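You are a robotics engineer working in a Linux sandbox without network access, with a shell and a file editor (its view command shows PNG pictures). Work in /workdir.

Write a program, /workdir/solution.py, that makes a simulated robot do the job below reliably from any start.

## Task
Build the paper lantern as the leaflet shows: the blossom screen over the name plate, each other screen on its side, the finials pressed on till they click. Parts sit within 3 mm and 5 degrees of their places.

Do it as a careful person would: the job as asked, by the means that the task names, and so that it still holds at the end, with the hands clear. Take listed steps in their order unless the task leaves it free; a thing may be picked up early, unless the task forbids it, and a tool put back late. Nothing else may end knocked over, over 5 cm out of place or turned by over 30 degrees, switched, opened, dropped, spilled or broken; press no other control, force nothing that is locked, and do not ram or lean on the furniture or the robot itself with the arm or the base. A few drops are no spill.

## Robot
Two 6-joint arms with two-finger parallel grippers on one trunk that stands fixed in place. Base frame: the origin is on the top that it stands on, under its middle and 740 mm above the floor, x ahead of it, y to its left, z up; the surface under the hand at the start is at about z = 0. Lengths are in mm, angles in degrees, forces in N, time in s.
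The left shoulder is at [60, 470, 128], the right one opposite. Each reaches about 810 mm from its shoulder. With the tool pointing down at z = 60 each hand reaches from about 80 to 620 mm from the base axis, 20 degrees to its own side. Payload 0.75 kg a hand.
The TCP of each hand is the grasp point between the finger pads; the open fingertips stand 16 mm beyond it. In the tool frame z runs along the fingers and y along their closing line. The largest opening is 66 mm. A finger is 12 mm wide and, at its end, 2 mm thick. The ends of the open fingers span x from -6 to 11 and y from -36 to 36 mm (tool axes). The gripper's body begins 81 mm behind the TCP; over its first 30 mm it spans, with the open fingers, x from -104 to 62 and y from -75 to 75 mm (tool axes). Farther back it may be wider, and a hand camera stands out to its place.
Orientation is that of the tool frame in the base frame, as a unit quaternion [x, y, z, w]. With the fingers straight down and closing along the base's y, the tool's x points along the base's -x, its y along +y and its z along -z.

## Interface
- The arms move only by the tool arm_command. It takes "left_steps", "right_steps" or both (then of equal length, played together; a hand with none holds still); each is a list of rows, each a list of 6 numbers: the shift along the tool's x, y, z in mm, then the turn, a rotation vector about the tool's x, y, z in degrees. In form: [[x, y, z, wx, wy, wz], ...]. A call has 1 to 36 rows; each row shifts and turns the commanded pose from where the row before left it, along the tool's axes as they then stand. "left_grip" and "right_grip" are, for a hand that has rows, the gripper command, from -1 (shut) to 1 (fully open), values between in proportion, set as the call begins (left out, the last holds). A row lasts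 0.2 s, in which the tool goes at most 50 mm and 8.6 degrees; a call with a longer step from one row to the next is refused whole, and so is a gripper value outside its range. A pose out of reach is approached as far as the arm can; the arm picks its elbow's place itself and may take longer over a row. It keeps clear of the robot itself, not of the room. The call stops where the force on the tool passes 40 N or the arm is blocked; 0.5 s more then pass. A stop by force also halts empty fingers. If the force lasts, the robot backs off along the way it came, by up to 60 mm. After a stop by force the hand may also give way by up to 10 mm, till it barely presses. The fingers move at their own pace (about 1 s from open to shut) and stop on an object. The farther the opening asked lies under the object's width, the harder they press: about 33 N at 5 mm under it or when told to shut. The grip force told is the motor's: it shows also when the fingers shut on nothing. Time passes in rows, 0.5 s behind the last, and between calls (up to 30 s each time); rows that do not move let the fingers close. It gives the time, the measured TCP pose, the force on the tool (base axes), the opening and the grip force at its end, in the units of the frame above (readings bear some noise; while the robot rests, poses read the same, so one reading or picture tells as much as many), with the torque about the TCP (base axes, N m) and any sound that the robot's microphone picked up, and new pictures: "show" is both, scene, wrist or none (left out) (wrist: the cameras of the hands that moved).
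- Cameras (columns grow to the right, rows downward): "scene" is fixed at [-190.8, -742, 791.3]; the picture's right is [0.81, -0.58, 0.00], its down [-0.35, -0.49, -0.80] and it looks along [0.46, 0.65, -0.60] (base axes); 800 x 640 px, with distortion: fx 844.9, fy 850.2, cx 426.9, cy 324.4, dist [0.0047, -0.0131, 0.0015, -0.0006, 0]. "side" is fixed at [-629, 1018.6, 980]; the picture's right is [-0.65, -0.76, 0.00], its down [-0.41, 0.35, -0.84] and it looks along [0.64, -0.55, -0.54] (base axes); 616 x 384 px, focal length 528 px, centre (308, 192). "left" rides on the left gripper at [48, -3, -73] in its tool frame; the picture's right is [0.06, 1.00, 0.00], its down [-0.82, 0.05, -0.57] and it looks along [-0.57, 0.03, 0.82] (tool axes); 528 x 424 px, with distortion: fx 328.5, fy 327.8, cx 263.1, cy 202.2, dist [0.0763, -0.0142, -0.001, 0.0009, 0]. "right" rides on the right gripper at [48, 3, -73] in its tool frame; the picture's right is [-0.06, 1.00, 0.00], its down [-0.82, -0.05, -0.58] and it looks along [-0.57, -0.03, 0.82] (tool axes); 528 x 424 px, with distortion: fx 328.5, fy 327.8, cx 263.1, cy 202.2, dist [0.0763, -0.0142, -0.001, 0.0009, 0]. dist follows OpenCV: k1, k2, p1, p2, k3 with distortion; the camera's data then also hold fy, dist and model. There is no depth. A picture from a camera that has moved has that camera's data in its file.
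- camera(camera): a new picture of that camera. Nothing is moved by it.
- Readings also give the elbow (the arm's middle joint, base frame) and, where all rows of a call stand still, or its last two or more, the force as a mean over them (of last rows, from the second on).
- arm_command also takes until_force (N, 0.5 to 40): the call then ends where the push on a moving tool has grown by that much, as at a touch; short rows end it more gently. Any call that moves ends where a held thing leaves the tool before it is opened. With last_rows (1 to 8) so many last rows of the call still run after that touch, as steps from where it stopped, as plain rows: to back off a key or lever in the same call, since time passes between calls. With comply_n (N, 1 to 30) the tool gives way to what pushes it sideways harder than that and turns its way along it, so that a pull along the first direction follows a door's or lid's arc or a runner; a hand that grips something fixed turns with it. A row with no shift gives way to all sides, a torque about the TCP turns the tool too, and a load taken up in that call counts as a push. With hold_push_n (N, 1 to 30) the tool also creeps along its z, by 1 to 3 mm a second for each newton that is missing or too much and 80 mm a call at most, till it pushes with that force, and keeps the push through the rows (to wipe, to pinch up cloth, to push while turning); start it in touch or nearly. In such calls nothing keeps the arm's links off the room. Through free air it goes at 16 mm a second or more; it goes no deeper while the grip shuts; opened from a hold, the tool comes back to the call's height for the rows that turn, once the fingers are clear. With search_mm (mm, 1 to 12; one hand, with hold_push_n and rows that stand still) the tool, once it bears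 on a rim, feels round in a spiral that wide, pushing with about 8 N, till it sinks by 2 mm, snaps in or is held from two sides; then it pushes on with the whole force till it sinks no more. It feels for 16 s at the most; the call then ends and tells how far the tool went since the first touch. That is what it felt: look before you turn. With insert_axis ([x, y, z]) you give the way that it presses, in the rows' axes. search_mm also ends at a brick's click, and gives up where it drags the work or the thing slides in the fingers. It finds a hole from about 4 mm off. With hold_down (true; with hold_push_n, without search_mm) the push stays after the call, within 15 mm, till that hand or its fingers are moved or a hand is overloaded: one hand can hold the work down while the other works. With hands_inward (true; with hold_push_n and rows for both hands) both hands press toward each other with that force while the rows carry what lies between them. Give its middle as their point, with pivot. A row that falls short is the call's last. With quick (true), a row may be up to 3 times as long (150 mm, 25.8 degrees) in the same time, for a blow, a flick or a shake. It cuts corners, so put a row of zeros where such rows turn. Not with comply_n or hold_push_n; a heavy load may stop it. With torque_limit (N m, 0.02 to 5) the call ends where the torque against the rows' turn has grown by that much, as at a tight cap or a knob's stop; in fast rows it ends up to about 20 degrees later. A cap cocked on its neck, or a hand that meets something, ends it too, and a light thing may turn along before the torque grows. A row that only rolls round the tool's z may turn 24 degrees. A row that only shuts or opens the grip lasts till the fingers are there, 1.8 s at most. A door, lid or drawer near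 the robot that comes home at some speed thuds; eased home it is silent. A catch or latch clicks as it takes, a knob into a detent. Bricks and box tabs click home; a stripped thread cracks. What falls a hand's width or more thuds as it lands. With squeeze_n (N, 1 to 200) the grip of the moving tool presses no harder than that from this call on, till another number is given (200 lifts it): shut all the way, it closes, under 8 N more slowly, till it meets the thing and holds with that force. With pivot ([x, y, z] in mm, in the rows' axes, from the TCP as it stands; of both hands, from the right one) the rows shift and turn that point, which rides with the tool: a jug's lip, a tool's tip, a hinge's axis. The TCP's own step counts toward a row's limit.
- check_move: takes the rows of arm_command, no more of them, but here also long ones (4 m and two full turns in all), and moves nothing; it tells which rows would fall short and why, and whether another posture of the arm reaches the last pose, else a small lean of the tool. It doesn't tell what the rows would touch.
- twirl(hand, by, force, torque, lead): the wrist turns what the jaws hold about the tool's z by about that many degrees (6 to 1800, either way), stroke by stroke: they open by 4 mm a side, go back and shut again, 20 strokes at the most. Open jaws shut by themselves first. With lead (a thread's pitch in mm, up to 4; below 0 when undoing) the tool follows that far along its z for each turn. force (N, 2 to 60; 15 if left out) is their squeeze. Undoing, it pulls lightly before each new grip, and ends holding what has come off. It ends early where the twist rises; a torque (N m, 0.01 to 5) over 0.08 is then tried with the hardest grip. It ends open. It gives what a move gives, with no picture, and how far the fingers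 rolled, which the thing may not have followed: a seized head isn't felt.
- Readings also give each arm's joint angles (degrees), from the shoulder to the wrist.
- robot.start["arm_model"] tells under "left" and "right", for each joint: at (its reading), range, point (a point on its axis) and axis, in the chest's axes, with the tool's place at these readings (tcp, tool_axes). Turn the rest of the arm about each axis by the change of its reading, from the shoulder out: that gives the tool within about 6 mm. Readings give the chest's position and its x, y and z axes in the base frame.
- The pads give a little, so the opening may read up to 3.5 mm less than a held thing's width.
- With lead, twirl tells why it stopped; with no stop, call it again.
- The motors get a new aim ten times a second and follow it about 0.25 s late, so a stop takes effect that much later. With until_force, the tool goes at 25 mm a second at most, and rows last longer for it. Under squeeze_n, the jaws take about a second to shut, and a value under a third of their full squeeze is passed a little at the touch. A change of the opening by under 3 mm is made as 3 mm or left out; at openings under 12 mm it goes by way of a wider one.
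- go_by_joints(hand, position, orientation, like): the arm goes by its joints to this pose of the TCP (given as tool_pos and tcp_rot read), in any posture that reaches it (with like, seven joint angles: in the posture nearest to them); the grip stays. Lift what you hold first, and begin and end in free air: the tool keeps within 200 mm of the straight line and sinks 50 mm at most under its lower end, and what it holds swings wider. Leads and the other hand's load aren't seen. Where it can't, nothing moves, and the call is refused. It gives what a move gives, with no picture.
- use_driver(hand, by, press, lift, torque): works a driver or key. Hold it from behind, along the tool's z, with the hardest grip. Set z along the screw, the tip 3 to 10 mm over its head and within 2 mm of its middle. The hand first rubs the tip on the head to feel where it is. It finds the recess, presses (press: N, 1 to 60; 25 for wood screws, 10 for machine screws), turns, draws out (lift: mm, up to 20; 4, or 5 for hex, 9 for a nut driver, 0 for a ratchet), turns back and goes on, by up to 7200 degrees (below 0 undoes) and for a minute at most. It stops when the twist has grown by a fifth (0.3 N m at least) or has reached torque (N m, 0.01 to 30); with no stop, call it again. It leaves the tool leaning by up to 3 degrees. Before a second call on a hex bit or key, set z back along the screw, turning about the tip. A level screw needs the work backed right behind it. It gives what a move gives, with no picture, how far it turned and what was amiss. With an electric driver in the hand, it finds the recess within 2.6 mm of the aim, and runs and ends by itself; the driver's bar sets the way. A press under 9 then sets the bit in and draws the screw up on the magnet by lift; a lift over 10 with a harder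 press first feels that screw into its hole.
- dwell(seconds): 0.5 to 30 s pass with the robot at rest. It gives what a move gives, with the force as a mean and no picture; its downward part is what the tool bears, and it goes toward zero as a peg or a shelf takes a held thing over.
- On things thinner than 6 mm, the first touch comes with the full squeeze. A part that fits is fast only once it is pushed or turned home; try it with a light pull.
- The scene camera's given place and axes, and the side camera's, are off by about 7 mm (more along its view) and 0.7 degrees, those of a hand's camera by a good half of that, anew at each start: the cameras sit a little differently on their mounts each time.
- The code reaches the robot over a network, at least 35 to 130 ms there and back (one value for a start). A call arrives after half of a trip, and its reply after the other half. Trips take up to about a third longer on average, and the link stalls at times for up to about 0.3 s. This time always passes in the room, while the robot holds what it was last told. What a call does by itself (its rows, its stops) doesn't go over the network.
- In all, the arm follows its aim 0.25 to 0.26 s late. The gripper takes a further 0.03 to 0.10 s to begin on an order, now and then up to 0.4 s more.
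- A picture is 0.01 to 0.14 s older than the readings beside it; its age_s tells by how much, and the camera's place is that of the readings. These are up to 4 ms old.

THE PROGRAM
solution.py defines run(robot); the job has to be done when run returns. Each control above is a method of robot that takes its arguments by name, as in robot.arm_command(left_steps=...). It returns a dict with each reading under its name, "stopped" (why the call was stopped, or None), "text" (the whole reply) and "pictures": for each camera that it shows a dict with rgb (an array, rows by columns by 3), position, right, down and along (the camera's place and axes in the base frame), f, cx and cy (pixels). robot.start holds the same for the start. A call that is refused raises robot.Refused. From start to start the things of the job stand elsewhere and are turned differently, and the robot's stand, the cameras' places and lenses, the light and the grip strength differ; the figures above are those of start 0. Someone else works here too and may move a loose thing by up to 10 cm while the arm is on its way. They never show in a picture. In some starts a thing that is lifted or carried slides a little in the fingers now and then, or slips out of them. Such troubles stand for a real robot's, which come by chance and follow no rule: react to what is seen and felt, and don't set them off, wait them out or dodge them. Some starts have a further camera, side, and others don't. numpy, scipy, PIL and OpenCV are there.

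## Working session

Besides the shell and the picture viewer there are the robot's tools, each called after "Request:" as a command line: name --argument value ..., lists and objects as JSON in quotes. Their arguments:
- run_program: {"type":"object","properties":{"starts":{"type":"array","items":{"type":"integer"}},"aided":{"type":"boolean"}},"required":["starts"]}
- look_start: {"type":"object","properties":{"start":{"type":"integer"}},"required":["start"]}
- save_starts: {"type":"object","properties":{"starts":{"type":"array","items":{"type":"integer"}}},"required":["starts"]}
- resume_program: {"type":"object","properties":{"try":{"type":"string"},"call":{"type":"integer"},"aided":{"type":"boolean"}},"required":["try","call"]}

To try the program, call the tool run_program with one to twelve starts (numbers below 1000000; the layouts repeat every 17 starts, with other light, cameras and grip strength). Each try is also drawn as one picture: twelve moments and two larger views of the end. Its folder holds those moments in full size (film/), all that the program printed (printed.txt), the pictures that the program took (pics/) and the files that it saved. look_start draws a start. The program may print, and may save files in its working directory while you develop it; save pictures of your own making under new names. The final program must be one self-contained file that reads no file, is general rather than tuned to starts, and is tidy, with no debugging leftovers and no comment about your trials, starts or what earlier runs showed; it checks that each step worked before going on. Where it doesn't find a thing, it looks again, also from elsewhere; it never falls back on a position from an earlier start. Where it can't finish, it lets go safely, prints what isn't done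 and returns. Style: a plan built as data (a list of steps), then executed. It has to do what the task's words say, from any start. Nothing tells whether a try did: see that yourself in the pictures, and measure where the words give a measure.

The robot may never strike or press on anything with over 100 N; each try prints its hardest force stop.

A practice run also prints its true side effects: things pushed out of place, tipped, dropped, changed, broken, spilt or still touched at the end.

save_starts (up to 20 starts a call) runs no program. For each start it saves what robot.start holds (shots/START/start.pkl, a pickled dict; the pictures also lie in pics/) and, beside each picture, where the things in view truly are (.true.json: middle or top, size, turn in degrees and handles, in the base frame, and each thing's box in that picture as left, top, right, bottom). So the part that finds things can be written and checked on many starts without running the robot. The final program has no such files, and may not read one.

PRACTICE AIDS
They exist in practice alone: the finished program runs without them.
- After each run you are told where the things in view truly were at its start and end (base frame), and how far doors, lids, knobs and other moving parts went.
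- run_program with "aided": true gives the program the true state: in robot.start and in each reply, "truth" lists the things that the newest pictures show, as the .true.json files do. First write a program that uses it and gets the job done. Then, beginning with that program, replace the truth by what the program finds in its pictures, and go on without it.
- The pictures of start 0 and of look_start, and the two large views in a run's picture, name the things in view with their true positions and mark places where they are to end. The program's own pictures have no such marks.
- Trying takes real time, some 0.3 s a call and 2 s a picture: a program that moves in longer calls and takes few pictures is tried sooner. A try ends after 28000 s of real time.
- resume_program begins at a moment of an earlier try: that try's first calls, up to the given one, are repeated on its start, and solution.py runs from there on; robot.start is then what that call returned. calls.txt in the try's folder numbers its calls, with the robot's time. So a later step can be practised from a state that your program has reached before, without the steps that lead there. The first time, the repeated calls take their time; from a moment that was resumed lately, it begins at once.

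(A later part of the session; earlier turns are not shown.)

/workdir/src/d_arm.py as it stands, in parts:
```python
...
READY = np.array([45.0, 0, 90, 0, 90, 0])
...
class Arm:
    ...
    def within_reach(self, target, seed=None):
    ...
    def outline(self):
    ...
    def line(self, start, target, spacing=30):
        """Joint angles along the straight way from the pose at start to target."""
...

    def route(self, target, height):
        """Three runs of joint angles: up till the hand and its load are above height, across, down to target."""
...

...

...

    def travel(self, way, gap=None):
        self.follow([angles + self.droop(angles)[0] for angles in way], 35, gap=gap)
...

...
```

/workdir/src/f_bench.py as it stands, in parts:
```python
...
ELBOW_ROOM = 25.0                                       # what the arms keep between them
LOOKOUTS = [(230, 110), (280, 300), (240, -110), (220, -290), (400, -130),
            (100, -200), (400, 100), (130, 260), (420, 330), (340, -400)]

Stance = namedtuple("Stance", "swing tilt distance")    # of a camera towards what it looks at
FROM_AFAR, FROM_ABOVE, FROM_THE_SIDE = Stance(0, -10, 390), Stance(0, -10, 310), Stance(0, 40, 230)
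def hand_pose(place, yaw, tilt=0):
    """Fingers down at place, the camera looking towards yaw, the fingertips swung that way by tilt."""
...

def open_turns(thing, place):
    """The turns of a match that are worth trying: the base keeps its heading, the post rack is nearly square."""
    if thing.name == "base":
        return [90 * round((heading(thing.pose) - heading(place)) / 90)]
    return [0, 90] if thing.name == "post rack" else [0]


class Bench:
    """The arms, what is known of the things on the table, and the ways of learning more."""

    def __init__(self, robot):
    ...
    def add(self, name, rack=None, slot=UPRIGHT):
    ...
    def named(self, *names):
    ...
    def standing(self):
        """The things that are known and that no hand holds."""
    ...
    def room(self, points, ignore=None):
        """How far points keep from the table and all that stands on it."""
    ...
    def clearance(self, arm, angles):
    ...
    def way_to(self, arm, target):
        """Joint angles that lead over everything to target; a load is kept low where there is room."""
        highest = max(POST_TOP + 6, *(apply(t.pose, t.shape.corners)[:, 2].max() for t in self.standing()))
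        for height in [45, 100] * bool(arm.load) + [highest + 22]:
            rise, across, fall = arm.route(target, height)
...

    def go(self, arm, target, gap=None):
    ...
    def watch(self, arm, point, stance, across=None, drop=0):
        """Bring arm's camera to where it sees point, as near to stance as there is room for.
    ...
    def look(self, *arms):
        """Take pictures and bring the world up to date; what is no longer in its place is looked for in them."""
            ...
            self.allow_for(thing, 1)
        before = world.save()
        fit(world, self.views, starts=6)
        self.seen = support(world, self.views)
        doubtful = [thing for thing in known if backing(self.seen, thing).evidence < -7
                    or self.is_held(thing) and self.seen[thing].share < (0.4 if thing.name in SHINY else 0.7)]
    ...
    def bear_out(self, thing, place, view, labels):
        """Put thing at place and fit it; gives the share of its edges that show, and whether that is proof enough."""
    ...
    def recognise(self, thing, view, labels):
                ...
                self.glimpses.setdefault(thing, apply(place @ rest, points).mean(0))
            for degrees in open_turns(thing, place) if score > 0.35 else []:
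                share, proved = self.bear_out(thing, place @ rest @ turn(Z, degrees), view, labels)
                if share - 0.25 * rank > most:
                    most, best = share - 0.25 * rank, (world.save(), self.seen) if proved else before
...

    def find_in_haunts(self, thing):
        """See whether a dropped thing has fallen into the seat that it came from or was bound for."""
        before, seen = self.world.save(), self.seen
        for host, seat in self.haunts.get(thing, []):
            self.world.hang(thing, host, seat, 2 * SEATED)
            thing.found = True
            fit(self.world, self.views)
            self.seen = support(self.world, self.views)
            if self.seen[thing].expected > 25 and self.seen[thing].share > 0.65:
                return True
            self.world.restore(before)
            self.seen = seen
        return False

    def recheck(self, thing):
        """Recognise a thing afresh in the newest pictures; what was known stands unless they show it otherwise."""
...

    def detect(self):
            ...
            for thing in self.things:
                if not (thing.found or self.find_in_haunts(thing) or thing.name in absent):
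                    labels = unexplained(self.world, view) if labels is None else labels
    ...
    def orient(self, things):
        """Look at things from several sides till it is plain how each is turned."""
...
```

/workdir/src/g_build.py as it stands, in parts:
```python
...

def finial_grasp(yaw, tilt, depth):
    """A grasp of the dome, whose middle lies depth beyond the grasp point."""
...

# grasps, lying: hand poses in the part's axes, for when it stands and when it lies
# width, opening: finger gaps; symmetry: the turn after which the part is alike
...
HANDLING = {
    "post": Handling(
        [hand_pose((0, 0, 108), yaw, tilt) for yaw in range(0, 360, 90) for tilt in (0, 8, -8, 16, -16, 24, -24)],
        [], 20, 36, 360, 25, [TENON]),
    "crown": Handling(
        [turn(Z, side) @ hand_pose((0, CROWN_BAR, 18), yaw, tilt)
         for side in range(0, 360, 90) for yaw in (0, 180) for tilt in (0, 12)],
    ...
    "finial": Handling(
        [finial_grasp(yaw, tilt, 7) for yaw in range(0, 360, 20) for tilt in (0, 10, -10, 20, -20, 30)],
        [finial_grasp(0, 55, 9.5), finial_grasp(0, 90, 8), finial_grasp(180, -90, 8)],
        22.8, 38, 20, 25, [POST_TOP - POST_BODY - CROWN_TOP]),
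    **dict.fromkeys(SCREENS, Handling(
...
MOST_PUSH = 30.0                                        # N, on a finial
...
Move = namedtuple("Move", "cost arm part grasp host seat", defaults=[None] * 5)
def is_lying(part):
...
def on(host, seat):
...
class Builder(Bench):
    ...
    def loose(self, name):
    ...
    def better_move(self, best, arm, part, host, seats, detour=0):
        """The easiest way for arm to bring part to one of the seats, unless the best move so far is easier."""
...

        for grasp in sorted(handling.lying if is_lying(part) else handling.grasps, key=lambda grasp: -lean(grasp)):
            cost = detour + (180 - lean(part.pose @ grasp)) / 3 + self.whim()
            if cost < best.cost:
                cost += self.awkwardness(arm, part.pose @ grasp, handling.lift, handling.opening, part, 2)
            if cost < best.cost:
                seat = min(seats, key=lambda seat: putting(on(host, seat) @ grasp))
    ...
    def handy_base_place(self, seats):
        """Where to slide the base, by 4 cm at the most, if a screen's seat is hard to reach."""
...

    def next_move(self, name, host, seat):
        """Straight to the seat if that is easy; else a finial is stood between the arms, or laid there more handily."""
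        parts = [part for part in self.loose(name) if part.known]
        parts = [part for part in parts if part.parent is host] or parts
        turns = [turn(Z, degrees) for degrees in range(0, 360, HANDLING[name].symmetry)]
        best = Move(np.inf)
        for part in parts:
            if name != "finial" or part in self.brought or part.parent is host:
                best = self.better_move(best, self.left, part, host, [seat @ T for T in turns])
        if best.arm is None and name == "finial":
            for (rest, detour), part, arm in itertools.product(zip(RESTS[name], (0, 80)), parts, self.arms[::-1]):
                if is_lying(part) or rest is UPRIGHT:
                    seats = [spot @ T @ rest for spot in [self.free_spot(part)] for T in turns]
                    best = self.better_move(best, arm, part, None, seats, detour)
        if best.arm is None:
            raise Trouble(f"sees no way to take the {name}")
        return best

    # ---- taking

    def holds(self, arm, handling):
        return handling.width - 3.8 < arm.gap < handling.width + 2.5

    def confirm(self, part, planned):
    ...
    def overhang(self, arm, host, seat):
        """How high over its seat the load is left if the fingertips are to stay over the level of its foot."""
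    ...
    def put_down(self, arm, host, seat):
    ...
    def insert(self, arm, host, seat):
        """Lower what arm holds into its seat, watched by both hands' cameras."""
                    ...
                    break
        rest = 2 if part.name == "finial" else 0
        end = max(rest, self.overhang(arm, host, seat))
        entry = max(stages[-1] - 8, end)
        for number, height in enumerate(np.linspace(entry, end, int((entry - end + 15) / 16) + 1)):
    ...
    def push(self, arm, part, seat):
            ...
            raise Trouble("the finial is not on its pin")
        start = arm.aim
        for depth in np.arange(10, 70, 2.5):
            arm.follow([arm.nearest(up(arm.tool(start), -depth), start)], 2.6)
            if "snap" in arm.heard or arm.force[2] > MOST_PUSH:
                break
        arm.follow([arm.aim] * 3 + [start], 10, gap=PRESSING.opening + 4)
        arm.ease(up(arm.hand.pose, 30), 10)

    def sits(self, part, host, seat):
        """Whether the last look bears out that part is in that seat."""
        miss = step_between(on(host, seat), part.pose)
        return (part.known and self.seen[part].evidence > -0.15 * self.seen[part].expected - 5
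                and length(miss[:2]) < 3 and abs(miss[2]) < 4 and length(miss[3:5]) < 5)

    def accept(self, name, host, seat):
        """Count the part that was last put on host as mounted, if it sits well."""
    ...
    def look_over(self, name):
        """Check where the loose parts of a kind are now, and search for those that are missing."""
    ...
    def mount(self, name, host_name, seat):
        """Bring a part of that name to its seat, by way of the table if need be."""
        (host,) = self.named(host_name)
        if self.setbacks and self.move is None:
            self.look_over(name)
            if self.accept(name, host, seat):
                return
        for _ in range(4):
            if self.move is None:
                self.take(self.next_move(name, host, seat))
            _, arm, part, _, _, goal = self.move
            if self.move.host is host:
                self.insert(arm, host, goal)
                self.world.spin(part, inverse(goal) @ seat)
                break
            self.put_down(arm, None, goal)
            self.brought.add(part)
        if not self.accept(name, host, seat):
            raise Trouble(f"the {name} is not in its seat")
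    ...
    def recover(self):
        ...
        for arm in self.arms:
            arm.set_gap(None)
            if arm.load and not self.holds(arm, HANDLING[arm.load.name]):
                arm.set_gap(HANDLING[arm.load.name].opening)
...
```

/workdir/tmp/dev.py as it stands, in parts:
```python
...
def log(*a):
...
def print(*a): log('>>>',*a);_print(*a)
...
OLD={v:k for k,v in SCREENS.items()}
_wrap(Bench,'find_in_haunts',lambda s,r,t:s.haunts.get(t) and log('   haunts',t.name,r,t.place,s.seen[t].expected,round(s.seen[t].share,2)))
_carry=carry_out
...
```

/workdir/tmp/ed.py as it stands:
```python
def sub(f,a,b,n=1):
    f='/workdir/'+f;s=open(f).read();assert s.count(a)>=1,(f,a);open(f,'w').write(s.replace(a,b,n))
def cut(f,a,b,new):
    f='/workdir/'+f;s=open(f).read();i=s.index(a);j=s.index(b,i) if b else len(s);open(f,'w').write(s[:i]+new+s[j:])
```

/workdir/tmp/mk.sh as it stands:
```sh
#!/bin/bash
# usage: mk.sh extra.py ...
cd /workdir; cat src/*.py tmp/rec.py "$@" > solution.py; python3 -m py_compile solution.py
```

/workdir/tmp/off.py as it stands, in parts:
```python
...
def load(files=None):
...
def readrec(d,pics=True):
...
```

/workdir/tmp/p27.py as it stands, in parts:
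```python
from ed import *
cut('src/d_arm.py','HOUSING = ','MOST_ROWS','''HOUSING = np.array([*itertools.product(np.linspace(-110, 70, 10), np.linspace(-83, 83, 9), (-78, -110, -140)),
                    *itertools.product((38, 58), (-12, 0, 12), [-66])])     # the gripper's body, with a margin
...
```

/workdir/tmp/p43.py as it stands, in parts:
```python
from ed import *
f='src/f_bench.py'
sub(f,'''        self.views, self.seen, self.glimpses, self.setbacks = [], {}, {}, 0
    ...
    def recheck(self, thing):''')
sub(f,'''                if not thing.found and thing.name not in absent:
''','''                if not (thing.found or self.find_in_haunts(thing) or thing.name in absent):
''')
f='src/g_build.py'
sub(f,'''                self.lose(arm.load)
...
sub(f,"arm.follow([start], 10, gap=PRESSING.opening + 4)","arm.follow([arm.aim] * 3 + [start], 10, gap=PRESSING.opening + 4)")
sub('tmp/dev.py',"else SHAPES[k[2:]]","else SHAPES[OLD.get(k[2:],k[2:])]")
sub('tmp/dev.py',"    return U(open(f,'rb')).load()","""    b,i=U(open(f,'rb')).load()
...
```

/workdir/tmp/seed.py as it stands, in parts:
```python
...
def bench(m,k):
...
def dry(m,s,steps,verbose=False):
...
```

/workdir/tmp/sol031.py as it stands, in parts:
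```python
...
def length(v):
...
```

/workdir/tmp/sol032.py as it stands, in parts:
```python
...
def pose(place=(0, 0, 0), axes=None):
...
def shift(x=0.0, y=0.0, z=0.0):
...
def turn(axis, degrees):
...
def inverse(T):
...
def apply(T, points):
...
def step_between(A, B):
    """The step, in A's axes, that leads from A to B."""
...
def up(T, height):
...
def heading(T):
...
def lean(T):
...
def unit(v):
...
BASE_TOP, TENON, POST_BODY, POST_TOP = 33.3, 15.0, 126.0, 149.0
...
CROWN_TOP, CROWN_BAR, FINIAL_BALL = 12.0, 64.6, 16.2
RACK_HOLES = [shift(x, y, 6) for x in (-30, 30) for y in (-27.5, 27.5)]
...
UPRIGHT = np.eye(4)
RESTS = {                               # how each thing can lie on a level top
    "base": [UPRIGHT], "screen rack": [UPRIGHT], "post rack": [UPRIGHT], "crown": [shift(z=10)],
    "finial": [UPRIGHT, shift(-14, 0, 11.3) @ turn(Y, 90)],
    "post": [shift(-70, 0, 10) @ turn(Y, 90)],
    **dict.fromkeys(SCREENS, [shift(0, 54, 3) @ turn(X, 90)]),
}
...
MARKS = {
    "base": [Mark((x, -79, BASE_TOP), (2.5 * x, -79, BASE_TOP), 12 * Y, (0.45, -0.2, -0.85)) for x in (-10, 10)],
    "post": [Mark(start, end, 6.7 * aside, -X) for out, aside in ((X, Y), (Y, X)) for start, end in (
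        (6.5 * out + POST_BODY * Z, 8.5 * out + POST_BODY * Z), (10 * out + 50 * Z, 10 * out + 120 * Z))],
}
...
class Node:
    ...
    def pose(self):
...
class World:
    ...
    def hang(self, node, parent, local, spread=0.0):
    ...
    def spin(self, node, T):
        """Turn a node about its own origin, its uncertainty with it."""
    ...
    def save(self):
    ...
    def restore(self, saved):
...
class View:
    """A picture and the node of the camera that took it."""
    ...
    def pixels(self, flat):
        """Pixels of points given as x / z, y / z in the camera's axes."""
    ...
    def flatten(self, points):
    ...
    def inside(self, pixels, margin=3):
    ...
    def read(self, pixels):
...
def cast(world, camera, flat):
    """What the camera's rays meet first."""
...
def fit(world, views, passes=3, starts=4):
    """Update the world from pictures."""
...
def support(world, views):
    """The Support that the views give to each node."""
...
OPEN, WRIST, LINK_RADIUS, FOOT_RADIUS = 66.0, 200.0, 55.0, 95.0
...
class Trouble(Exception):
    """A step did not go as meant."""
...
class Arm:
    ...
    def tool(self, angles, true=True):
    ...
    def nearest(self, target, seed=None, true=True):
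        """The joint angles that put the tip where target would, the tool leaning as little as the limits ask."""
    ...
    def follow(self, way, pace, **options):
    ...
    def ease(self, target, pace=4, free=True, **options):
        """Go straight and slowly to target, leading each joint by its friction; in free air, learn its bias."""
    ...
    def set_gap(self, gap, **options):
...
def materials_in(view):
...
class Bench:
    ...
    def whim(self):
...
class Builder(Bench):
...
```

```bash
cd /workdir/tmp && cat > p44.py <<'EOF'
from ed import *
f='src/g_build.py'
cut(f,'''        start = arm.aim
        for depth in np.arange(10, 70, 2.5):''','    def sits(self','''        start = arm.aim

        def lower(depth, pace):
            arm.follow([arm.nearest(up(arm.tool(start), -depth), start)], pace)

        for depth in np.arange(10, 70, 2.5):
            lower(depth, 2.6)
            if "snap" in arm.heard or arm.force[2] > MOST_PUSH:
                break
        lower(5 + depth / 2, 10)                    # ease off, then open wide so that the dome cannot be caught
        arm.set_gap(HANDLING["finial"].opening)
        arm.ease(up(arm.hand.pose, 50), 10, free=False)

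''')
sub(f,'''            self.look_over(name)
            if self.accept(name, host, seat):
                return
''','''            self.look_over(name)
            if any(part.parent is host for part in self.loose(name)):
                self.watch(self.right, up(on(host, seat), HANDLING[name].stages[-1])[:3, 3], FROM_THE_SIDE)
                self.look(*self.arms)
                if self.accept(name, host, seat):
                    return
''')
sub(f,"            arm.set_gap(None)\n","            arm.set_gap(None if arm.load else min(arm.gap + 10, OPEN))\n")
f='src/f_bench.py'
sub(f,"if not (thing.found or self.find_in_haunts(thing) or thing.name in absent):","if not thing.found and thing.name not in absent:")
sub(f,'''        before = world.save()
        fit(world, self.views, starts=6)
        self.seen = support(world, self.views)
        doubtful =''','''        for thing in self.haunts:
            if not thing.found:
                self.find_in_haunts(thing)
        before = world.save()
        fit(world, self.views, starts=6)
        self.seen = support(world, self.views)
        doubtful =''')
cut(f,'    def find_in_haunts(self, thing):','    def recheck','''    def find_in_haunts(self, thing):
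        """See whether a dropped thing has fallen into the seat that it came from or was bound for."""
        before = self.world.save()
        for host, seat in self.haunts[thing]:
            self.world.hang(thing, host, seat, (2, 2, 8, 2, 2, 1))
            thing.found = True
            fit(self.world, self.views, starts=8)
            seen = support(self.world, self.views)[thing]
            if seen.expected > 25 and seen.share > 0.65:
                return
            self.world.restore(before)

''')
sub('tmp/dev.py',"log('   haunts',t.name,r,t.place,s.seen[t].expected,round(s.seen[t].share,2))","log('   haunts',t.name,t.found,t.place)")
EOF
python3 p44.py; cat t26.py; cd ..; grep -n "lay on the crown: the left" -B4 runs/032_start119/log.txt | cut -c1-140
```

```text
from seed import *
m=load()
for k in map(int,sys.argv[1:]):
    s=bench(m,k);t=time.time()
    if k==12: s.named('finial')[3].local=m.shift(200,-300);s.named('finial')[3].found=True
    P=s.handy_base_place(m.SCREEN_SEATS);d=P[:2,3]-s.base.place[:2];s.base.local=P
    o=dry(m,s,m.PLAN[:11]);o2=[]
    for st in m.PLAN[11:]:
        if st.action.__name__=='mount':
            o2.append((s.free_spot(None)[:2,3].astype(int).tolist(),[round(c) if c<1e9 else c for _,c in dry(m,s,[st])]))
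    print(k,d.round(),[round(c) if c<1e9 else c for _,c in o],o2,round(time.time()-t),flush=True)
280-MOVE 388 crown left 4.5 from [367.66 342.55   9.09] tilt 1 to [171.89 101.84 144.3 ]
281-look 390 l crown:229/0.84
282-look 392 l crown:180/0.96
283-  closed 396 [ 0.04 -0.39  0.15  0.16  0.02 -0.05] 28.1
284:>>> lay on the crown: the left arm did not get through: stopped in row 9 (left hand): the held thing left the tool; the commanded pose i
```

```bash
cd /workdir && cat tmp/seed.py; python3 - <<'EOF'
import glob,re,sys,cv2,numpy as np
ims=[]
for d in sorted(glob.glob('/workdir/runs/029_*'))[:8]:
    L=open(d+'/log.txt').read().split('\n')
    i=next(i for i,l in enumerate(L) if l.startswith('MOVE') and ' crown ' in l)
    n=int(L[i+2].split()[1]);ims.append(cv2.resize(cv2.imread(f'{d}/o{n:03d}_left.jpg'),None,fx=.3,fy=.3,interpolation=cv2.INTER_AREA))
cv2.imwrite('/workdir/tmp/a.png',np.vstack([np.hstack(ims[:4]),np.hstack(ims[4:])]))
EOF
```

```text
from off import *
import json
def bench(m,k):
    class Rb: start=pickle.load(open(f'/workdir/shots/{k}/start.pkl','rb'))
    th={}
    for f in glob.glob(f'/workdir/shots/{k}/pics/*.true.json'):
        for t in json.load(open(f))['things']: th[(t['name'],tuple(t['centre']))]=t
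    T=list(th.values());g=lambda k:[t for t in T if k in t['name']]
    fit,m.fit=m.fit,lambda *a,**k:None
    s=m.Builder(Rb);m.fit=fit
    P=lambda t,z=0:m.shift(*t['centre'][:2],z)@m.turn(m.Z,t['yaw'])
    def put(t,T): t.local=T;t.found=True
    put(s.base,P(g('base')[0]));put(s.crown,P(g('crown')[0],10))
    put(s.named('post rack')[0],m.shift(*np.mean([t['centre'][:2] for t in g('post')],0)))
    put(s.named('screen rack')[0],m.shift(*np.mean([t['centre'][:2] for t in g('screen')],0)))
    for c,k in zip(('green','blue','pink','red'),m.RACK_SLOTS): s.named(c)[0].local=k
    for p in s.named('post'): p.local=p.local@m.turn(m.Z,min(g('post'),key=lambda t:np.linalg.norm(t['centre'][:2]-p.place[:2]))['yaw'])
    for f,t in zip(s.named('finial'),g('finial')): put(f,P(t))
    return s
def dry(m,s,steps,verbose=False):
    out=[]
    for st in steps:
        if st.action.__name__!='mount': continue
        name,h,seat=st.arguments;h=s.named(h)[0]
        for _ in range(4):
            t=time.time()
            try: mv=s.next_move(name,h,seat)
            except m.Trouble: out.append((name,np.inf));break
            out.append((name,mv.cost));s.world.hang(mv.part,mv.host,seat if mv.host else mv.seat);s.brought.add(mv.part)
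            if verbose: print(name,mv.arm.side,round(mv.cost,1),round(180-m.lean(mv.grasp)),round(time.time()-t,1),mv.part.place[:2].round())
            if mv.host: s.mounted[mv.part]=(h,mv.seat);break
    return out
```

View /workdir/tmp/a.png

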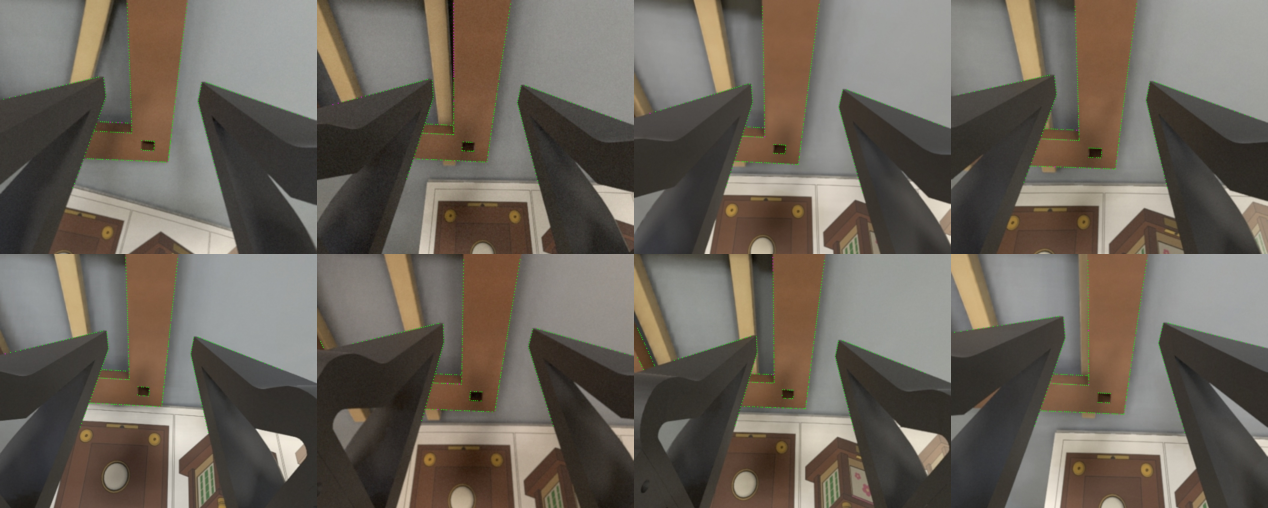

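```bash
cd /workdir/tmp && sed -i "s/for c,k in zip(('green','blue','pink','red'),m.RACK_SLOTS): s.named(c)/for c,k in zip(('bamboo','snowflake','blossom','leaf'),m.RACK_SLOTS): s.named(c+' screen')/" seed.py && cat > p45.py <<'EOF'
from ed import *
f='src/g_build.py'
sub(f,"hand_pose((0, CROWN_BAR, 18), yaw, tilt)","hand_pose((0, CROWN_BAR, 15), yaw, tilt)")
sub(f,"[finial_grasp(yaw, tilt, 7) for","[finial_grasp(yaw, tilt, 5) for")
sub(f,'''        rest = 2 if part.name == "finial" else 0
        end = max(rest, self.overhang(arm, host, seat))
''','''        rest = 2 if part.name == "finial" else 0    # till it is pressed home
        end = max(rest, self.overhang(arm, host, seat)) if rest else 0
''')
f='src/d_arm.py'
cut(f,'    def route(self, target, height):','    def travel','''    def route(self, target, height, bow=0):
        """Three runs of joint angles: up till the hand and its load are above height, across, down to target.

        The way across swings in towards the shoulder by bow.
        """
        points = self.outline()

        def raised(T, inward=0):
            T = pose(inward * unit((self.shoulder - T[:3, 3]) * [1, 1, 0])) @ T
            return up(T, max(0, height - apply(T, points)[:, 2].min()))

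        end = self.within_reach(target, READY)
        *rise, top = self.line(self.angles, raised(self.hand.pose))
        *fall, over = self.line(end, raised(self.tool(end)))
        count = int((np.abs(over - top) / [5, 5, 5, 12, 12, 15]).max() + bow / 25) + 2
        across = [self.nearest(raised(self.tool(angles), bow * np.sin(phase)), angles)
                  for angles, phase in zip(np.linspace(top, over, count), np.linspace(0, np.pi, count))]
        return rise, across, [*fall[::-1], end]

''')
f='src/f_bench.py'
cut(f,'        for height in [45, 100]','    def go(','''        for height, bow in itertools.product((45, 100), (0, 70, 140)) if arm.load else []:
            rise, across, fall = arm.route(target, height, bow)
            rooms = [self.clearance(arm, angles) for angles in across]
            if min(rooms) > 18 or min(rooms[1:-1], default=0) > max(min(rooms[0], rooms[-1]), 10) + 4:
                return rise + across + fall
        return sum(arm.route(target, highest + 22), [])

''')
EOF
python3 p45.py; cat > t31.py <<'EOF'
from seed import *
m=load()
for k in map(int,sys.argv[1:]):
    s=bench(m,k);t=time.time();out=[]
    if k==12: s.named('finial')[3].local=m.shift(200,-300);s.named('finial')[3].found=True
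    s.base.local=s.handy_base_place(m.SCREEN_SEATS)
    for st in m.PLAN:
        if st.action.__name__!='mount': continue
        name,h,seat=st.arguments;h=s.named(h)[0]
        for _ in range(4):
            mv=s.next_move(name,h,seat);arm=mv.arm;H=m.HANDLING[name]
            a=arm.nearest(m.up(mv.part.pose@mv.grasp,H.lift),m.READY)
            for j,d in zip(arm.joints,a-arm.angles): j.local=j.local@m.turn(m.Z,d)
            arm.angles=a;arm.gap=H.width;arm.load=mv.part;s.world.hang(mv.part,arm.hand,m.inverse(mv.grasp))
            used=[];R=arm.route
            arm.route=lambda T,hh,b=0:(used.append((round(hh),b)),R(T,hh,b))[1]
            way=s.way_to(arm,m.up(m.on(mv.host,mv.seat)@mv.grasp,H.stages[0]+30 if mv.host else 38));del arm.route
            if arm.side=='right' or name!='finial' and used[-1][0]<150: out.append(f"{name[:4]}:{used[-1][0]}/{used[-1][1]}({min(s.clearance(arm,x) for x in way[2:-2]):.0f})")
            arm.load=None;s.world.hang(mv.part,mv.host,seat if mv.host else mv.seat);s.brought.add(mv.part)
            if mv.host: s.mounted[mv.part]=(h,mv.seat);break
    print(k,*out,round(time.time()-t),flush=True)
EOF
(python3 t31.py 0 1 2 3 4 5 6 7 8 > o1.txt 2>&1 & python3 t31.py 9 10 11 12 13 14 15 16 > o2.txt 2>&1; wait); cat o1.txt o2.txt
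```

```text
0 post:45/0(34) post:45/0(31) post:45/0(28) leaf:45/0(22) fini:45/0(25) fini:100/0(31) fini:100/0(27) fini:100/70(26) 44
1 post:45/0(26) post:45/0(28) post:45/0(30) blos:45/0(22) bamb:100/0(19) fini:45/140(18) fini:45/0(27) fini:100/0(24) fini:45/0(24) 38
2 post:45/0(28) post:45/0(27) post:45/0(28) fini:45/0(18) fini:100/0(22) fini:100/0(22) fini:100/0(30) 42
3 post:45/0(25) post:45/0(26) blos:100/0(20) fini:100/0(19) fini:100/0(19) fini:100/0(19) fini:100/0(17) 49
4 post:100/0(35) post:45/0(24) post:45/0(33) post:45/0(30) leaf:100/0(21) blos:45/0(19) bamb:45/0(18) fini:45/0(16) fini:100/0(16) fini:100/0(22) fini:100/70(16) 38
5 post:45/0(24) post:45/0(28) post:45/0(29) blos:45/0(23) bamb:100/0(21) fini:100/0(23) fini:45/0(22) fini:45/0(22) fini:100/0(23) 41
6 post:45/0(24) post:45/0(29) post:45/0(30) blos:45/0(24) bamb:100/0(20) fini:45/0(29) fini:100/0(24) fini:100/0(24) fini:100/0(21) 51
7 post:45/0(29) post:45/0(26) post:45/0(26) leaf:45/0(20) bamb:100/0(19) fini:45/0(15) fini:100/0(22) fini:45/0(20) fini:100/0(21) 39
8 post:45/0(25) post:45/70(32) post:45/0(31) post:45/0(29) leaf:100/0(24) blos:45/0(24) bamb:45/0(20) fini:100/0(22) fini:45/0(17) fini:100/0(19) fini:100/70(19) 37
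9 post:45/0(24) post:100/70(24) post:45/0(27) post:45/0(24) leaf:100/0(26) blos:100/0(27) bamb:45/0(26) fini:45/0(41) fini:45/0(35) fini:100/0(36) fini:100/0(33) 38
10 post:45/0(34) post:45/0(31) post:45/0(27) leaf:45/0(19) fini:100/0(31) fini:45/0(40) fini:100/0(28) fini:100/0(27) 36
11 post:45/0(23) post:45/70(22) post:45/0(19) post:45/0(25) leaf:100/0(23) blos:45/0(22) bamb:45/0(27) fini:100/0(18) fini:100/0(18) fini:100/0(18) fini:45/0(26) 64
12 post:45/0(24) post:45/0(24) blos:100/0(22) fini:100/0(19) fini:45/0(17) fini:100/0(19) fini:100/140(19) 70
13 post:45/0(25) post:45/70(31) post:45/0(31) post:45/0(28) snow:100/70(20) leaf:45/0(20) blos:45/0(20) bamb:100/0(21) fini:45/0(18) fini:100/0(22) fini:100/70(22) fini:100/70(19) 39
14 post:45/0(22) post:45/0(20) post:45/0(32) post:45/0(28) snow:100/70(20) leaf:45/0(20) blos:45/0(19) bamb:100/0(21) fini:45/0(39) fini:45/0(19) fini:45/0(24) fini:100/70(24) 41
15 post:45/0(31) post:45/0(22) leaf:100/0(18) blos:100/0(20) fini:45/0(26) fini:45/0(42) fini:100/0(32) fini:45/0(36) 39
16 post:45/0(25) post:45/0(26) post:45/0(25) leaf:100/0(22) blos:45/0(19) bamb:45/0(21) fini:45/0(27) fini:45/0(37) fini:100/0(31) fini:100/0(27) 34
```

```bash
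cd /workdir/tmp && cat > p46.py <<'EOF'
from ed import *
f='src/f_bench.py'
cut(f,'        highest = max(POST_TOP + 6','    def go(','''        for height, bow in itertools.product((50, 100), (0, 70, 140)) if arm.load else []:
            rise, across, fall = arm.route(target, height, bow)
            first, *between, last = (self.clearance(arm, angles) for angles in across)
            if min(first, last) > 12 and min(between, default=np.inf) > min(22, first + 4, last + 4):
                return rise + across + fall
        highest = max(POST_TOP + 6, *(apply(t.pose, t.shape.corners)[:, 2].max() for t in self.standing()))
        return sum(arm.route(target, highest + 22), [])

''')
EOF
python3 p46.py; cat > t32.py <<'EOF'
from seed import *
m=load()
k=int(sys.argv[1]);s=bench(m,k);dry(m,s,m.PLAN[:11])
F=s.named('finial')
for f in F[1:]: f.found=False
f=F[0];seat=m.PLAN[12].arguments[2];rng=np.random.default_rng(0)
spot=s.free_spot(None);s.free_spot=lambda p:spot
print('base',s.base.place, 'rack',s.named('screen rack')[0].place)
for x in range(480,-1,-60):
    row=''
    for y in range(20,-481,-60):
        ok=0;n=0
        for h in (10,100,190,280):
            f.local=m.shift(x,y)@m.turn(m.Z,h)@m.RESTS['finial'][1]
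            if s.room(np.array([[x,y,10.]]),f)<13.9 or np.hypot(x-60,y+470)<85: continue
            n+=1
            try: s.next_move('finial',s.crown,seat);ok+=1
            except m.Trouble: pass
        row+=f' {ok}' if n else ' #'
    print(f'{x:4d}',row,flush=True)
EOF
(timeout 550 python3 t31.py 0 3 4 8 11 12 13 > o1.txt 2>&1 & timeout 550 python3 t32.py 0 > o2.txt 2>&1; wait); cat o1.txt o2.txt
```

```text
0 post:50/0(35) post:50/0(33) post:50/0(29) leaf:50/0(22) fini:50/0(25) fini:100/0(31) fini:100/0(27) fini:100/70(26) 45
3 post:50/0(26) post:50/0(28) fini:100/0(19) fini:100/0(19) fini:100/0(19) fini:100/0(17) 52
4 post:100/0(35) post:50/0(28) post:50/0(33) post:50/0(31) blos:100/70(23) bamb:100/0(23) fini:100/0(16) fini:100/0(16) fini:100/0(22) fini:100/70(16) 37
8 post:50/0(25) post:50/70(32) post:50/0(32) post:50/0(30) leaf:100/0(24) blos:50/0(25) bamb:100/0(23) fini:100/0(22) fini:50/0(17) fini:100/0(19) fini:210/0(28) 35
11 post:50/0(28) post:100/70(28) post:50/140(23) post:50/0(26) leaf:100/0(23) blos:50/0(22) bamb:50/0(27) fini:100/0(18) fini:100/0(18) fini:100/0(18) fini:50/0(30) 65
12 post:50/0(28) post:50/0(26) blos:100/0(22) fini:100/0(19) fini:50/0(17) fini:100/0(19) fini:100/140(19) 74
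13 post:50/0(25) post:50/70(32) post:50/0(32) post:50/0(29) leaf:100/0(25) fini:100/0(22) fini:100/0(22) fini:100/70(22) fini:210/0(28) 39
base [178. 100.   0.] rack [225. -95.   0.]
 480  4 4 4 4 4 4 4 4 4
 420  4 4 4 4 4 4 4 4 4
 360  4 4 4 4 4 4 4 4 4
 300  4 # # # 4 4 4 4 4
 240  # # # # 4 4 4 4 4
 180  # # # # 4 4 2 1 1
 120  # 0 2 2 4 4 1 0 #
  60  0 1 1 1 2 4 0 # #
   0  # # 0 0 1 1 0 0 #
```

```bash
cd /workdir/tmp && cat > p47.py <<'EOF'
from ed import *
f='src/g_build.py'
cut(f,'def finial_grasp(yaw, tilt, depth):','# grasps, lying:','''def finial_grasp(yaw, tilt, depth, rest=UPRIGHT):
    """A grasp of the dome of a finial that rests as given; the dome's middle lies depth beyond the grasp point."""
    return inverse(rest) @ hand_pose(apply(rest, FINIAL_BALL * Z), yaw, tilt) @ shift(-1.5, 0, -depth)


''')
sub(f,'''        [finial_grasp(0, 55, 9.5), finial_grasp(0, 90, 8), finial_grasp(180, -90, 8)],
''','''        [finial_grasp(yaw, tilt, 8 + abs(tilt) / 24, RESTS["finial"][1])
         for yaw in (0, 180, 28, -28, 152, -152) for tilt in (0, 18, -18, 35, -35)],
''')
sub(f,'''            cost = detour + (180 - lean(part.pose @ grasp)) / 3 + self.whim()
''','''            askew = abs(grasp[2, 1])                # of the fingers' closing line to the part's own axis
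            cost = detour + (180 - lean(part.pose @ grasp)) / 3 + 250 * askew + self.whim()
''')
EOF
python3 -c "
from off import *
m=load();old=m.HANDLING['finial'].lying
import p47
m=load();new=m.HANDLING['finial'].lying
for o in old: print([i for i,n in enumerate(new) if np.abs(m.step_between(o,n)).max()<.2])
"; sed -i 's/for x in range(480,-1,-60)/for x in map(int,sys.argv[2:])/' t32.py; (timeout 550 python3 t32.py 0 180 120 > o1.txt 2>&1 & timeout 550 python3 t32.py 0 60 0 > o2.txt 2>&1; wait); cat o1.txt o2.txt
```

```text
[4]
[0]
[5]
base [178. 100.   0.] rack [225. -95.   0.]
 180  # # # # 4 4 4 4 2
 120  # 1 2 3 4 4 4 0 #
base [178. 100.   0.] rack [225. -95.   0.]
  60  0 4 4 4 4 4 2 # #
   0  # # 2 4 3 2 0 0 #
```

```bash
cd /workdir/tmp && cat > t33.py <<'EOF'
from seed import *
m=load();s=bench(m,0);dry(m,s,m.PLAN[:11])
R=readrec('/workdir/runs/032_start119');pic=R[-6][2]['pictures'] if R[-6][0]=='camera' else None
masks={}
for side in ('left','right'):
    P=[r['pictures'][side] for n,k,r in R[695:] if n=='camera' and k['camera']==side][:12]
    masks[side]=np.mean([m.materials_in(m.View(p,None))==m.HIDDEN for p in P],0)>.6,P[0]
xs,ys=np.arange(600,-41,-40),np.arange(480,-481,-40)
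G=np.array([[(x,y,11) for y in ys] for x in xs],float);cov=np.zeros(G.shape[:2],int)
def travel(arm):
    def t(way,gap=None):
        a=way[-1]
        for j,d in zip(arm.joints,a-arm.angles): j.local=j.local@m.turn(m.Z,d)
        arm.angles=a
    return t
for a in s.arms: a.travel=travel(a)
def look(arm):
    mask,p=masks[arm.side];v=m.View(p,arm.camera);pts=G.reshape(-1,3)
    flat,depth=v.flatten(pts);px=v.pixels(flat);u,w=np.clip(np.round(px),0,v.size-1).astype(int).T
    ok=v.inside(px,15)&(depth>10)&~cv2.dilate(mask.astype('u1'),np.ones((15,15)))[w,u].astype(bool)&(np.linalg.norm(pts-arm.camera.place,axis=1)<m.SIGHT-20)&(m.cast(s.world,arm.camera,flat).depth>depth-25)
    cov[:]+=ok.reshape(cov.shape)
s.look=look;s.detect=lambda:None
spots=m.LOOKOUTS+eval(sys.argv[1])
for sw in eval(sys.argv[2]):
    for sp in spots:
        if not s.look_at(np.r_[sp,0.],m.FROM_AFAR._replace(swing=sw)): print('no',sp)
for x,row in zip(xs,cov): print(f'{x:4d} ',''.join('.' if c==0 else str(min(c,9)) for c in row))
EOF
python3 t33.py "[]" "[0]" > o1.txt 2>&1 & python3 t33.py "[(170,-440),(30,-300),(530,-270),(540,0),(540,250),(40,130),(230,450)]" "[0]" > o2.txt 2>&1; wait; paste o1.txt o2.txt
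```

```text
 600  ..1112211.11..11....1....	 600  1122233332321133211121.11
 560  ..111221121121111..221111	 560  1122233234223223321332222
 520  ..113333211222111.1221111	 520  1122444432233322212332222
 480  1111334421123221124222111	 480  2212445532344331235333221
 440  2111234322244422234421111	 440  3222345433365644345531111
 400  2212334322444442233421122	 400  3323444333545564453422233
 360  2223333445534343343321122	 360  3334433445534454443432233
 320  1223323356332344443221222	 320  2334423356332344444332333
 280  1122212432222444344322222	 280  2233212442222444345533333
 240  ..222223...1344424332222.	 240  113322341..13444354533331
 200  ..122223.11133343422111..	 200  1123333411113334353332211
 160  ...1122221.12222222211...	 160  1112233331.12222223322111
 120  ...11122111.112221221....	 120  ..122233111.1122214432111
  80  ....1111211.12221222.....	  80  ....1112322.2333234422111
  40  ....1111.11.12222221.....	  40  ....1122122123333343211..
   0  ....1111..11.12112111....	   0  ....11221122.1222322211..
 -40  .....111.....111...11....	 -40  .....1221111.11211122111.
```

```bash
cd /workdir/tmp && cat > p48.py <<'EOF'
from ed import *
f='src/f_bench.py'
cut(f,'LOOKOUTS = [','Stance = ','''LOOKOUTS = [(230, 110), (280, 300), (240, -110), (220, -290), (400, -130), (100, -200), (400, 100),
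            (130, 260), (420, 330), (340, -400), (170, -440), (30, -300), (40, 130), (230, 450)]

''')
cut(f,'def open_turns(thing, place):','class Bench:','''def open_turns(thing, place):
    """The turns, in a thing's own axes, between which its colours cannot decide; the base keeps its heading."""
    if thing.name == "base":
        return [turn(Z, 90 * round((heading(thing.pose) - heading(place)) / 90))]
    ends = [UPRIGHT, shift(z=TENON + POST_BODY) @ turn(X, 180)] if thing.name == "post" else [UPRIGHT]
    quarters = {"post": 4, "post rack": 2}.get(thing.name, 1)
    return [end @ turn(Z, 90 * quarter) for end in ends for quarter in range(quarters)]


''')
sub(f,'''            for degrees in open_turns(thing, place) if score > 0.35 else []:
                share, proved = self.bear_out(thing, place @ rest @ turn(Z, degrees), view, labels)
''','''            for T in open_turns(thing, place) if score > 0.35 else []:
                share, proved = self.bear_out(thing, place @ rest @ T, view, labels)
''')
f='src/g_build.py'
sub(f,'''        [], 20, 36, 360, 25, [TENON]),''','''        [hand_pose((0, 0, 104), yaw, tilt) @ shift(z=-8) for yaw in range(0, 360, 90) for tilt in (45, -45, 55, -55)],
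        20, 36, 360, 25, [TENON]),''')
cut(f,'    def next_move(self, name, host, seat):','    # ---- taking','''    def next_move(self, name, host, seat):
        """Straight to the seat if that is easy, else by way of a place from which it is."""
        parts = [part for part in self.loose(name) if part.known]
        parts = [part for part in parts if part.parent is host] or parts
        turns = [turn(Z, degrees) for degrees in range(0, 360, HANDLING[name].symmetry)]
        best = Move(np.inf)
        for part in parts:
            if part.parent or (part in self.brought if name == "finial" else not is_lying(part)):
                best = self.better_move(best, self.left, part, host, [seat @ T for T in turns])
        if best.arm is None and name == "post":     # a fallen post is stood in its rack again
            seats = [hole @ turn(Z, degrees) for hole in RACK_HOLES for degrees in range(0, 360, 90)]
            for part in filter(is_lying, parts):
                best = self.better_move(best, self.left, part, *self.named("post rack"), seats)
        if best.arm is None and name == "finial":   # a finial is stood between the arms, or laid there more handily
            for (rest, detour), part, arm in itertools.product(zip(RESTS[name], (0, 80)), parts, self.arms[::-1]):
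                if is_lying(part) or rest is UPRIGHT:
                    seats = [spot @ T @ rest for spot in [self.free_spot(part)] for T in turns]
                    best = self.better_move(best, arm, part, None, seats, detour)
        if best.arm is None:
            raise Trouble(f"sees no way to take the {name}")
        return best

''')
sub(f,'''            _, arm, part, _, _, goal = self.move
            if self.move.host is host:
                self.insert(arm, host, goal)
                self.world.spin(part, inverse(goal) @ seat)
                break
            self.put_down(arm, None, goal)
            self.brought.add(part)
''','''            _, arm, part, _, bearer, goal = self.move
            (self.insert if bearer else self.put_down)(arm, bearer, goal)
            if bearer is host:
                self.world.spin(part, inverse(goal) @ seat)
                break
            self.brought.add(part)
            if name in MARKS:
                self.votes[part] = np.zeros(4)
                self.orient([part])
''')
sub(f,'"""Bring a part of that name to its seat, by way of the table if need be."""','"""Bring a part of that name to its seat, in several moves if need be."""')
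EOF
python3 p48.py; cd ..; grep -E "=====|found post|LOSE|INJECT" runs/032_start124/log.txt | cut -c1-120 | tail -12
```

```text
===== 0 0 find the parts 1
found post rack [211.14 313.    10.75] -180 0 base:153/1.00 screen r:30/0.97 post rac:74/1.00 leaf scr:43/0.84 post:41/0
===== 19 1 bring the base within reach 15
===== 19 2 set a post at corner 1 16
INJECT drop 30 post [274.69 209.98 142.91]
LOSE 34 post [274.1  209.05 143.9 ] Support(expected=263, share=np.float64(0.8365019011406845))
found post [379.69 216.95  10.  ] -29 90 base:168/0.98 screen r:43/0.95 post rac:108/1.00 leaf scr:66/0.80 blossom :6/0.
===== 73 3 set a post at corner 4 29
===== 102 4 set a post at corner 2 39
===== 145 5 set a post at corner 3 56
===== 171 -1 draw the hands clear 62
```

```bash
cd /workdir/tmp && cat > p49.py <<'EOF'
from ed import *
f='src/g_build.py'
cut(f,'        for grasp in sorted(handling.lying if is_lying(part)','            if cost < best.cost:\n                cost += self.awk','''        for grasp in sorted(handling.lying if is_lying(part) else handling.grasps, key=lambda grasp: -lean(grasp)):
            askew = abs(grasp[2, 1]) > 0.1          # the part will turn as the fingers shut: a last resort
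            cost = detour + (180 - lean(part.pose @ grasp)) / 3 + self.whim()
            cost += (np.inf if host else 100) if askew else 0
''')
EOF
python3 p49.py; cd ..; python3 - <<'EOF'
import json,glob
for k in range(17):
    for f in glob.glob(f'/workdir/shots/{k}/pics/*.true.json'):
        t=[t['centre'][:2] for t in json.load(open(f))['things'] if 'base' in t['name']]
        if t: print(k,t[0],end='; ');break
EOF
```

```text
0 [178.0, 100.0]; 1 [234.0, 127.0]; 2 [225.0, 114.0]; 3 [250.0, 71.0]; 4 [244.0, 111.0]; 5 [236.0, 132.0]; 6 [238.0, 126.0]; 7 [168.0, 132.0]; 8 [225.0, 116.0]; 9 [190.0, 139.0]; 10 [173.0, 97.0]; 11 [211.0, 52.0]; 12 [194.0, 72.0]; 13 [216.0, 116.0]; 14 [223.0, 117.0]; 15 [218.0, 103.0]; 16 [194.0, 130.0]; 
```

```bash
cd /workdir && cat > tmp/inj1.py <<'EOF'

INJ=[]
R_='finial','right','travel'
SETS={(173,97):[('post','left','travel',.15),(*R_,.2),(*R_,.4)],
(211,52):[('post','left','travel',.5),('crown','left','lift',20),(*R_,.35)],
(194,72):[('screen','left','lift',30),('crown','left','travel',.2),(*R_,.1),('finial','left','lift',20)],
(216,116):[('post','left','travel',.8),('finial','left','travel',.15),(*R_,.6)],
(223,117):[('crown','left','seat',29),('finial','right','lift',25),(*R_,.3),('finial','left','seat',17)],
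(178,100):[('crown','left','travel',.55),(*R_,.25),(*R_,.25)]}
_run3=run
def run(robot):
    x=next(np.array(t['centre'][:2]) for t in robot.start['truth'] if 'base' in t['name'])
    INJ[:]=SETS[min(SETS,key=lambda k:length(k-x))];log('INJ',INJ);_run3(robot)
EOF
tmp/mk.sh tmp/dev.py tmp/inj.py tmp/inj1.py && cp solution.py tmp/sol033.py
```

```text
(no output)
```

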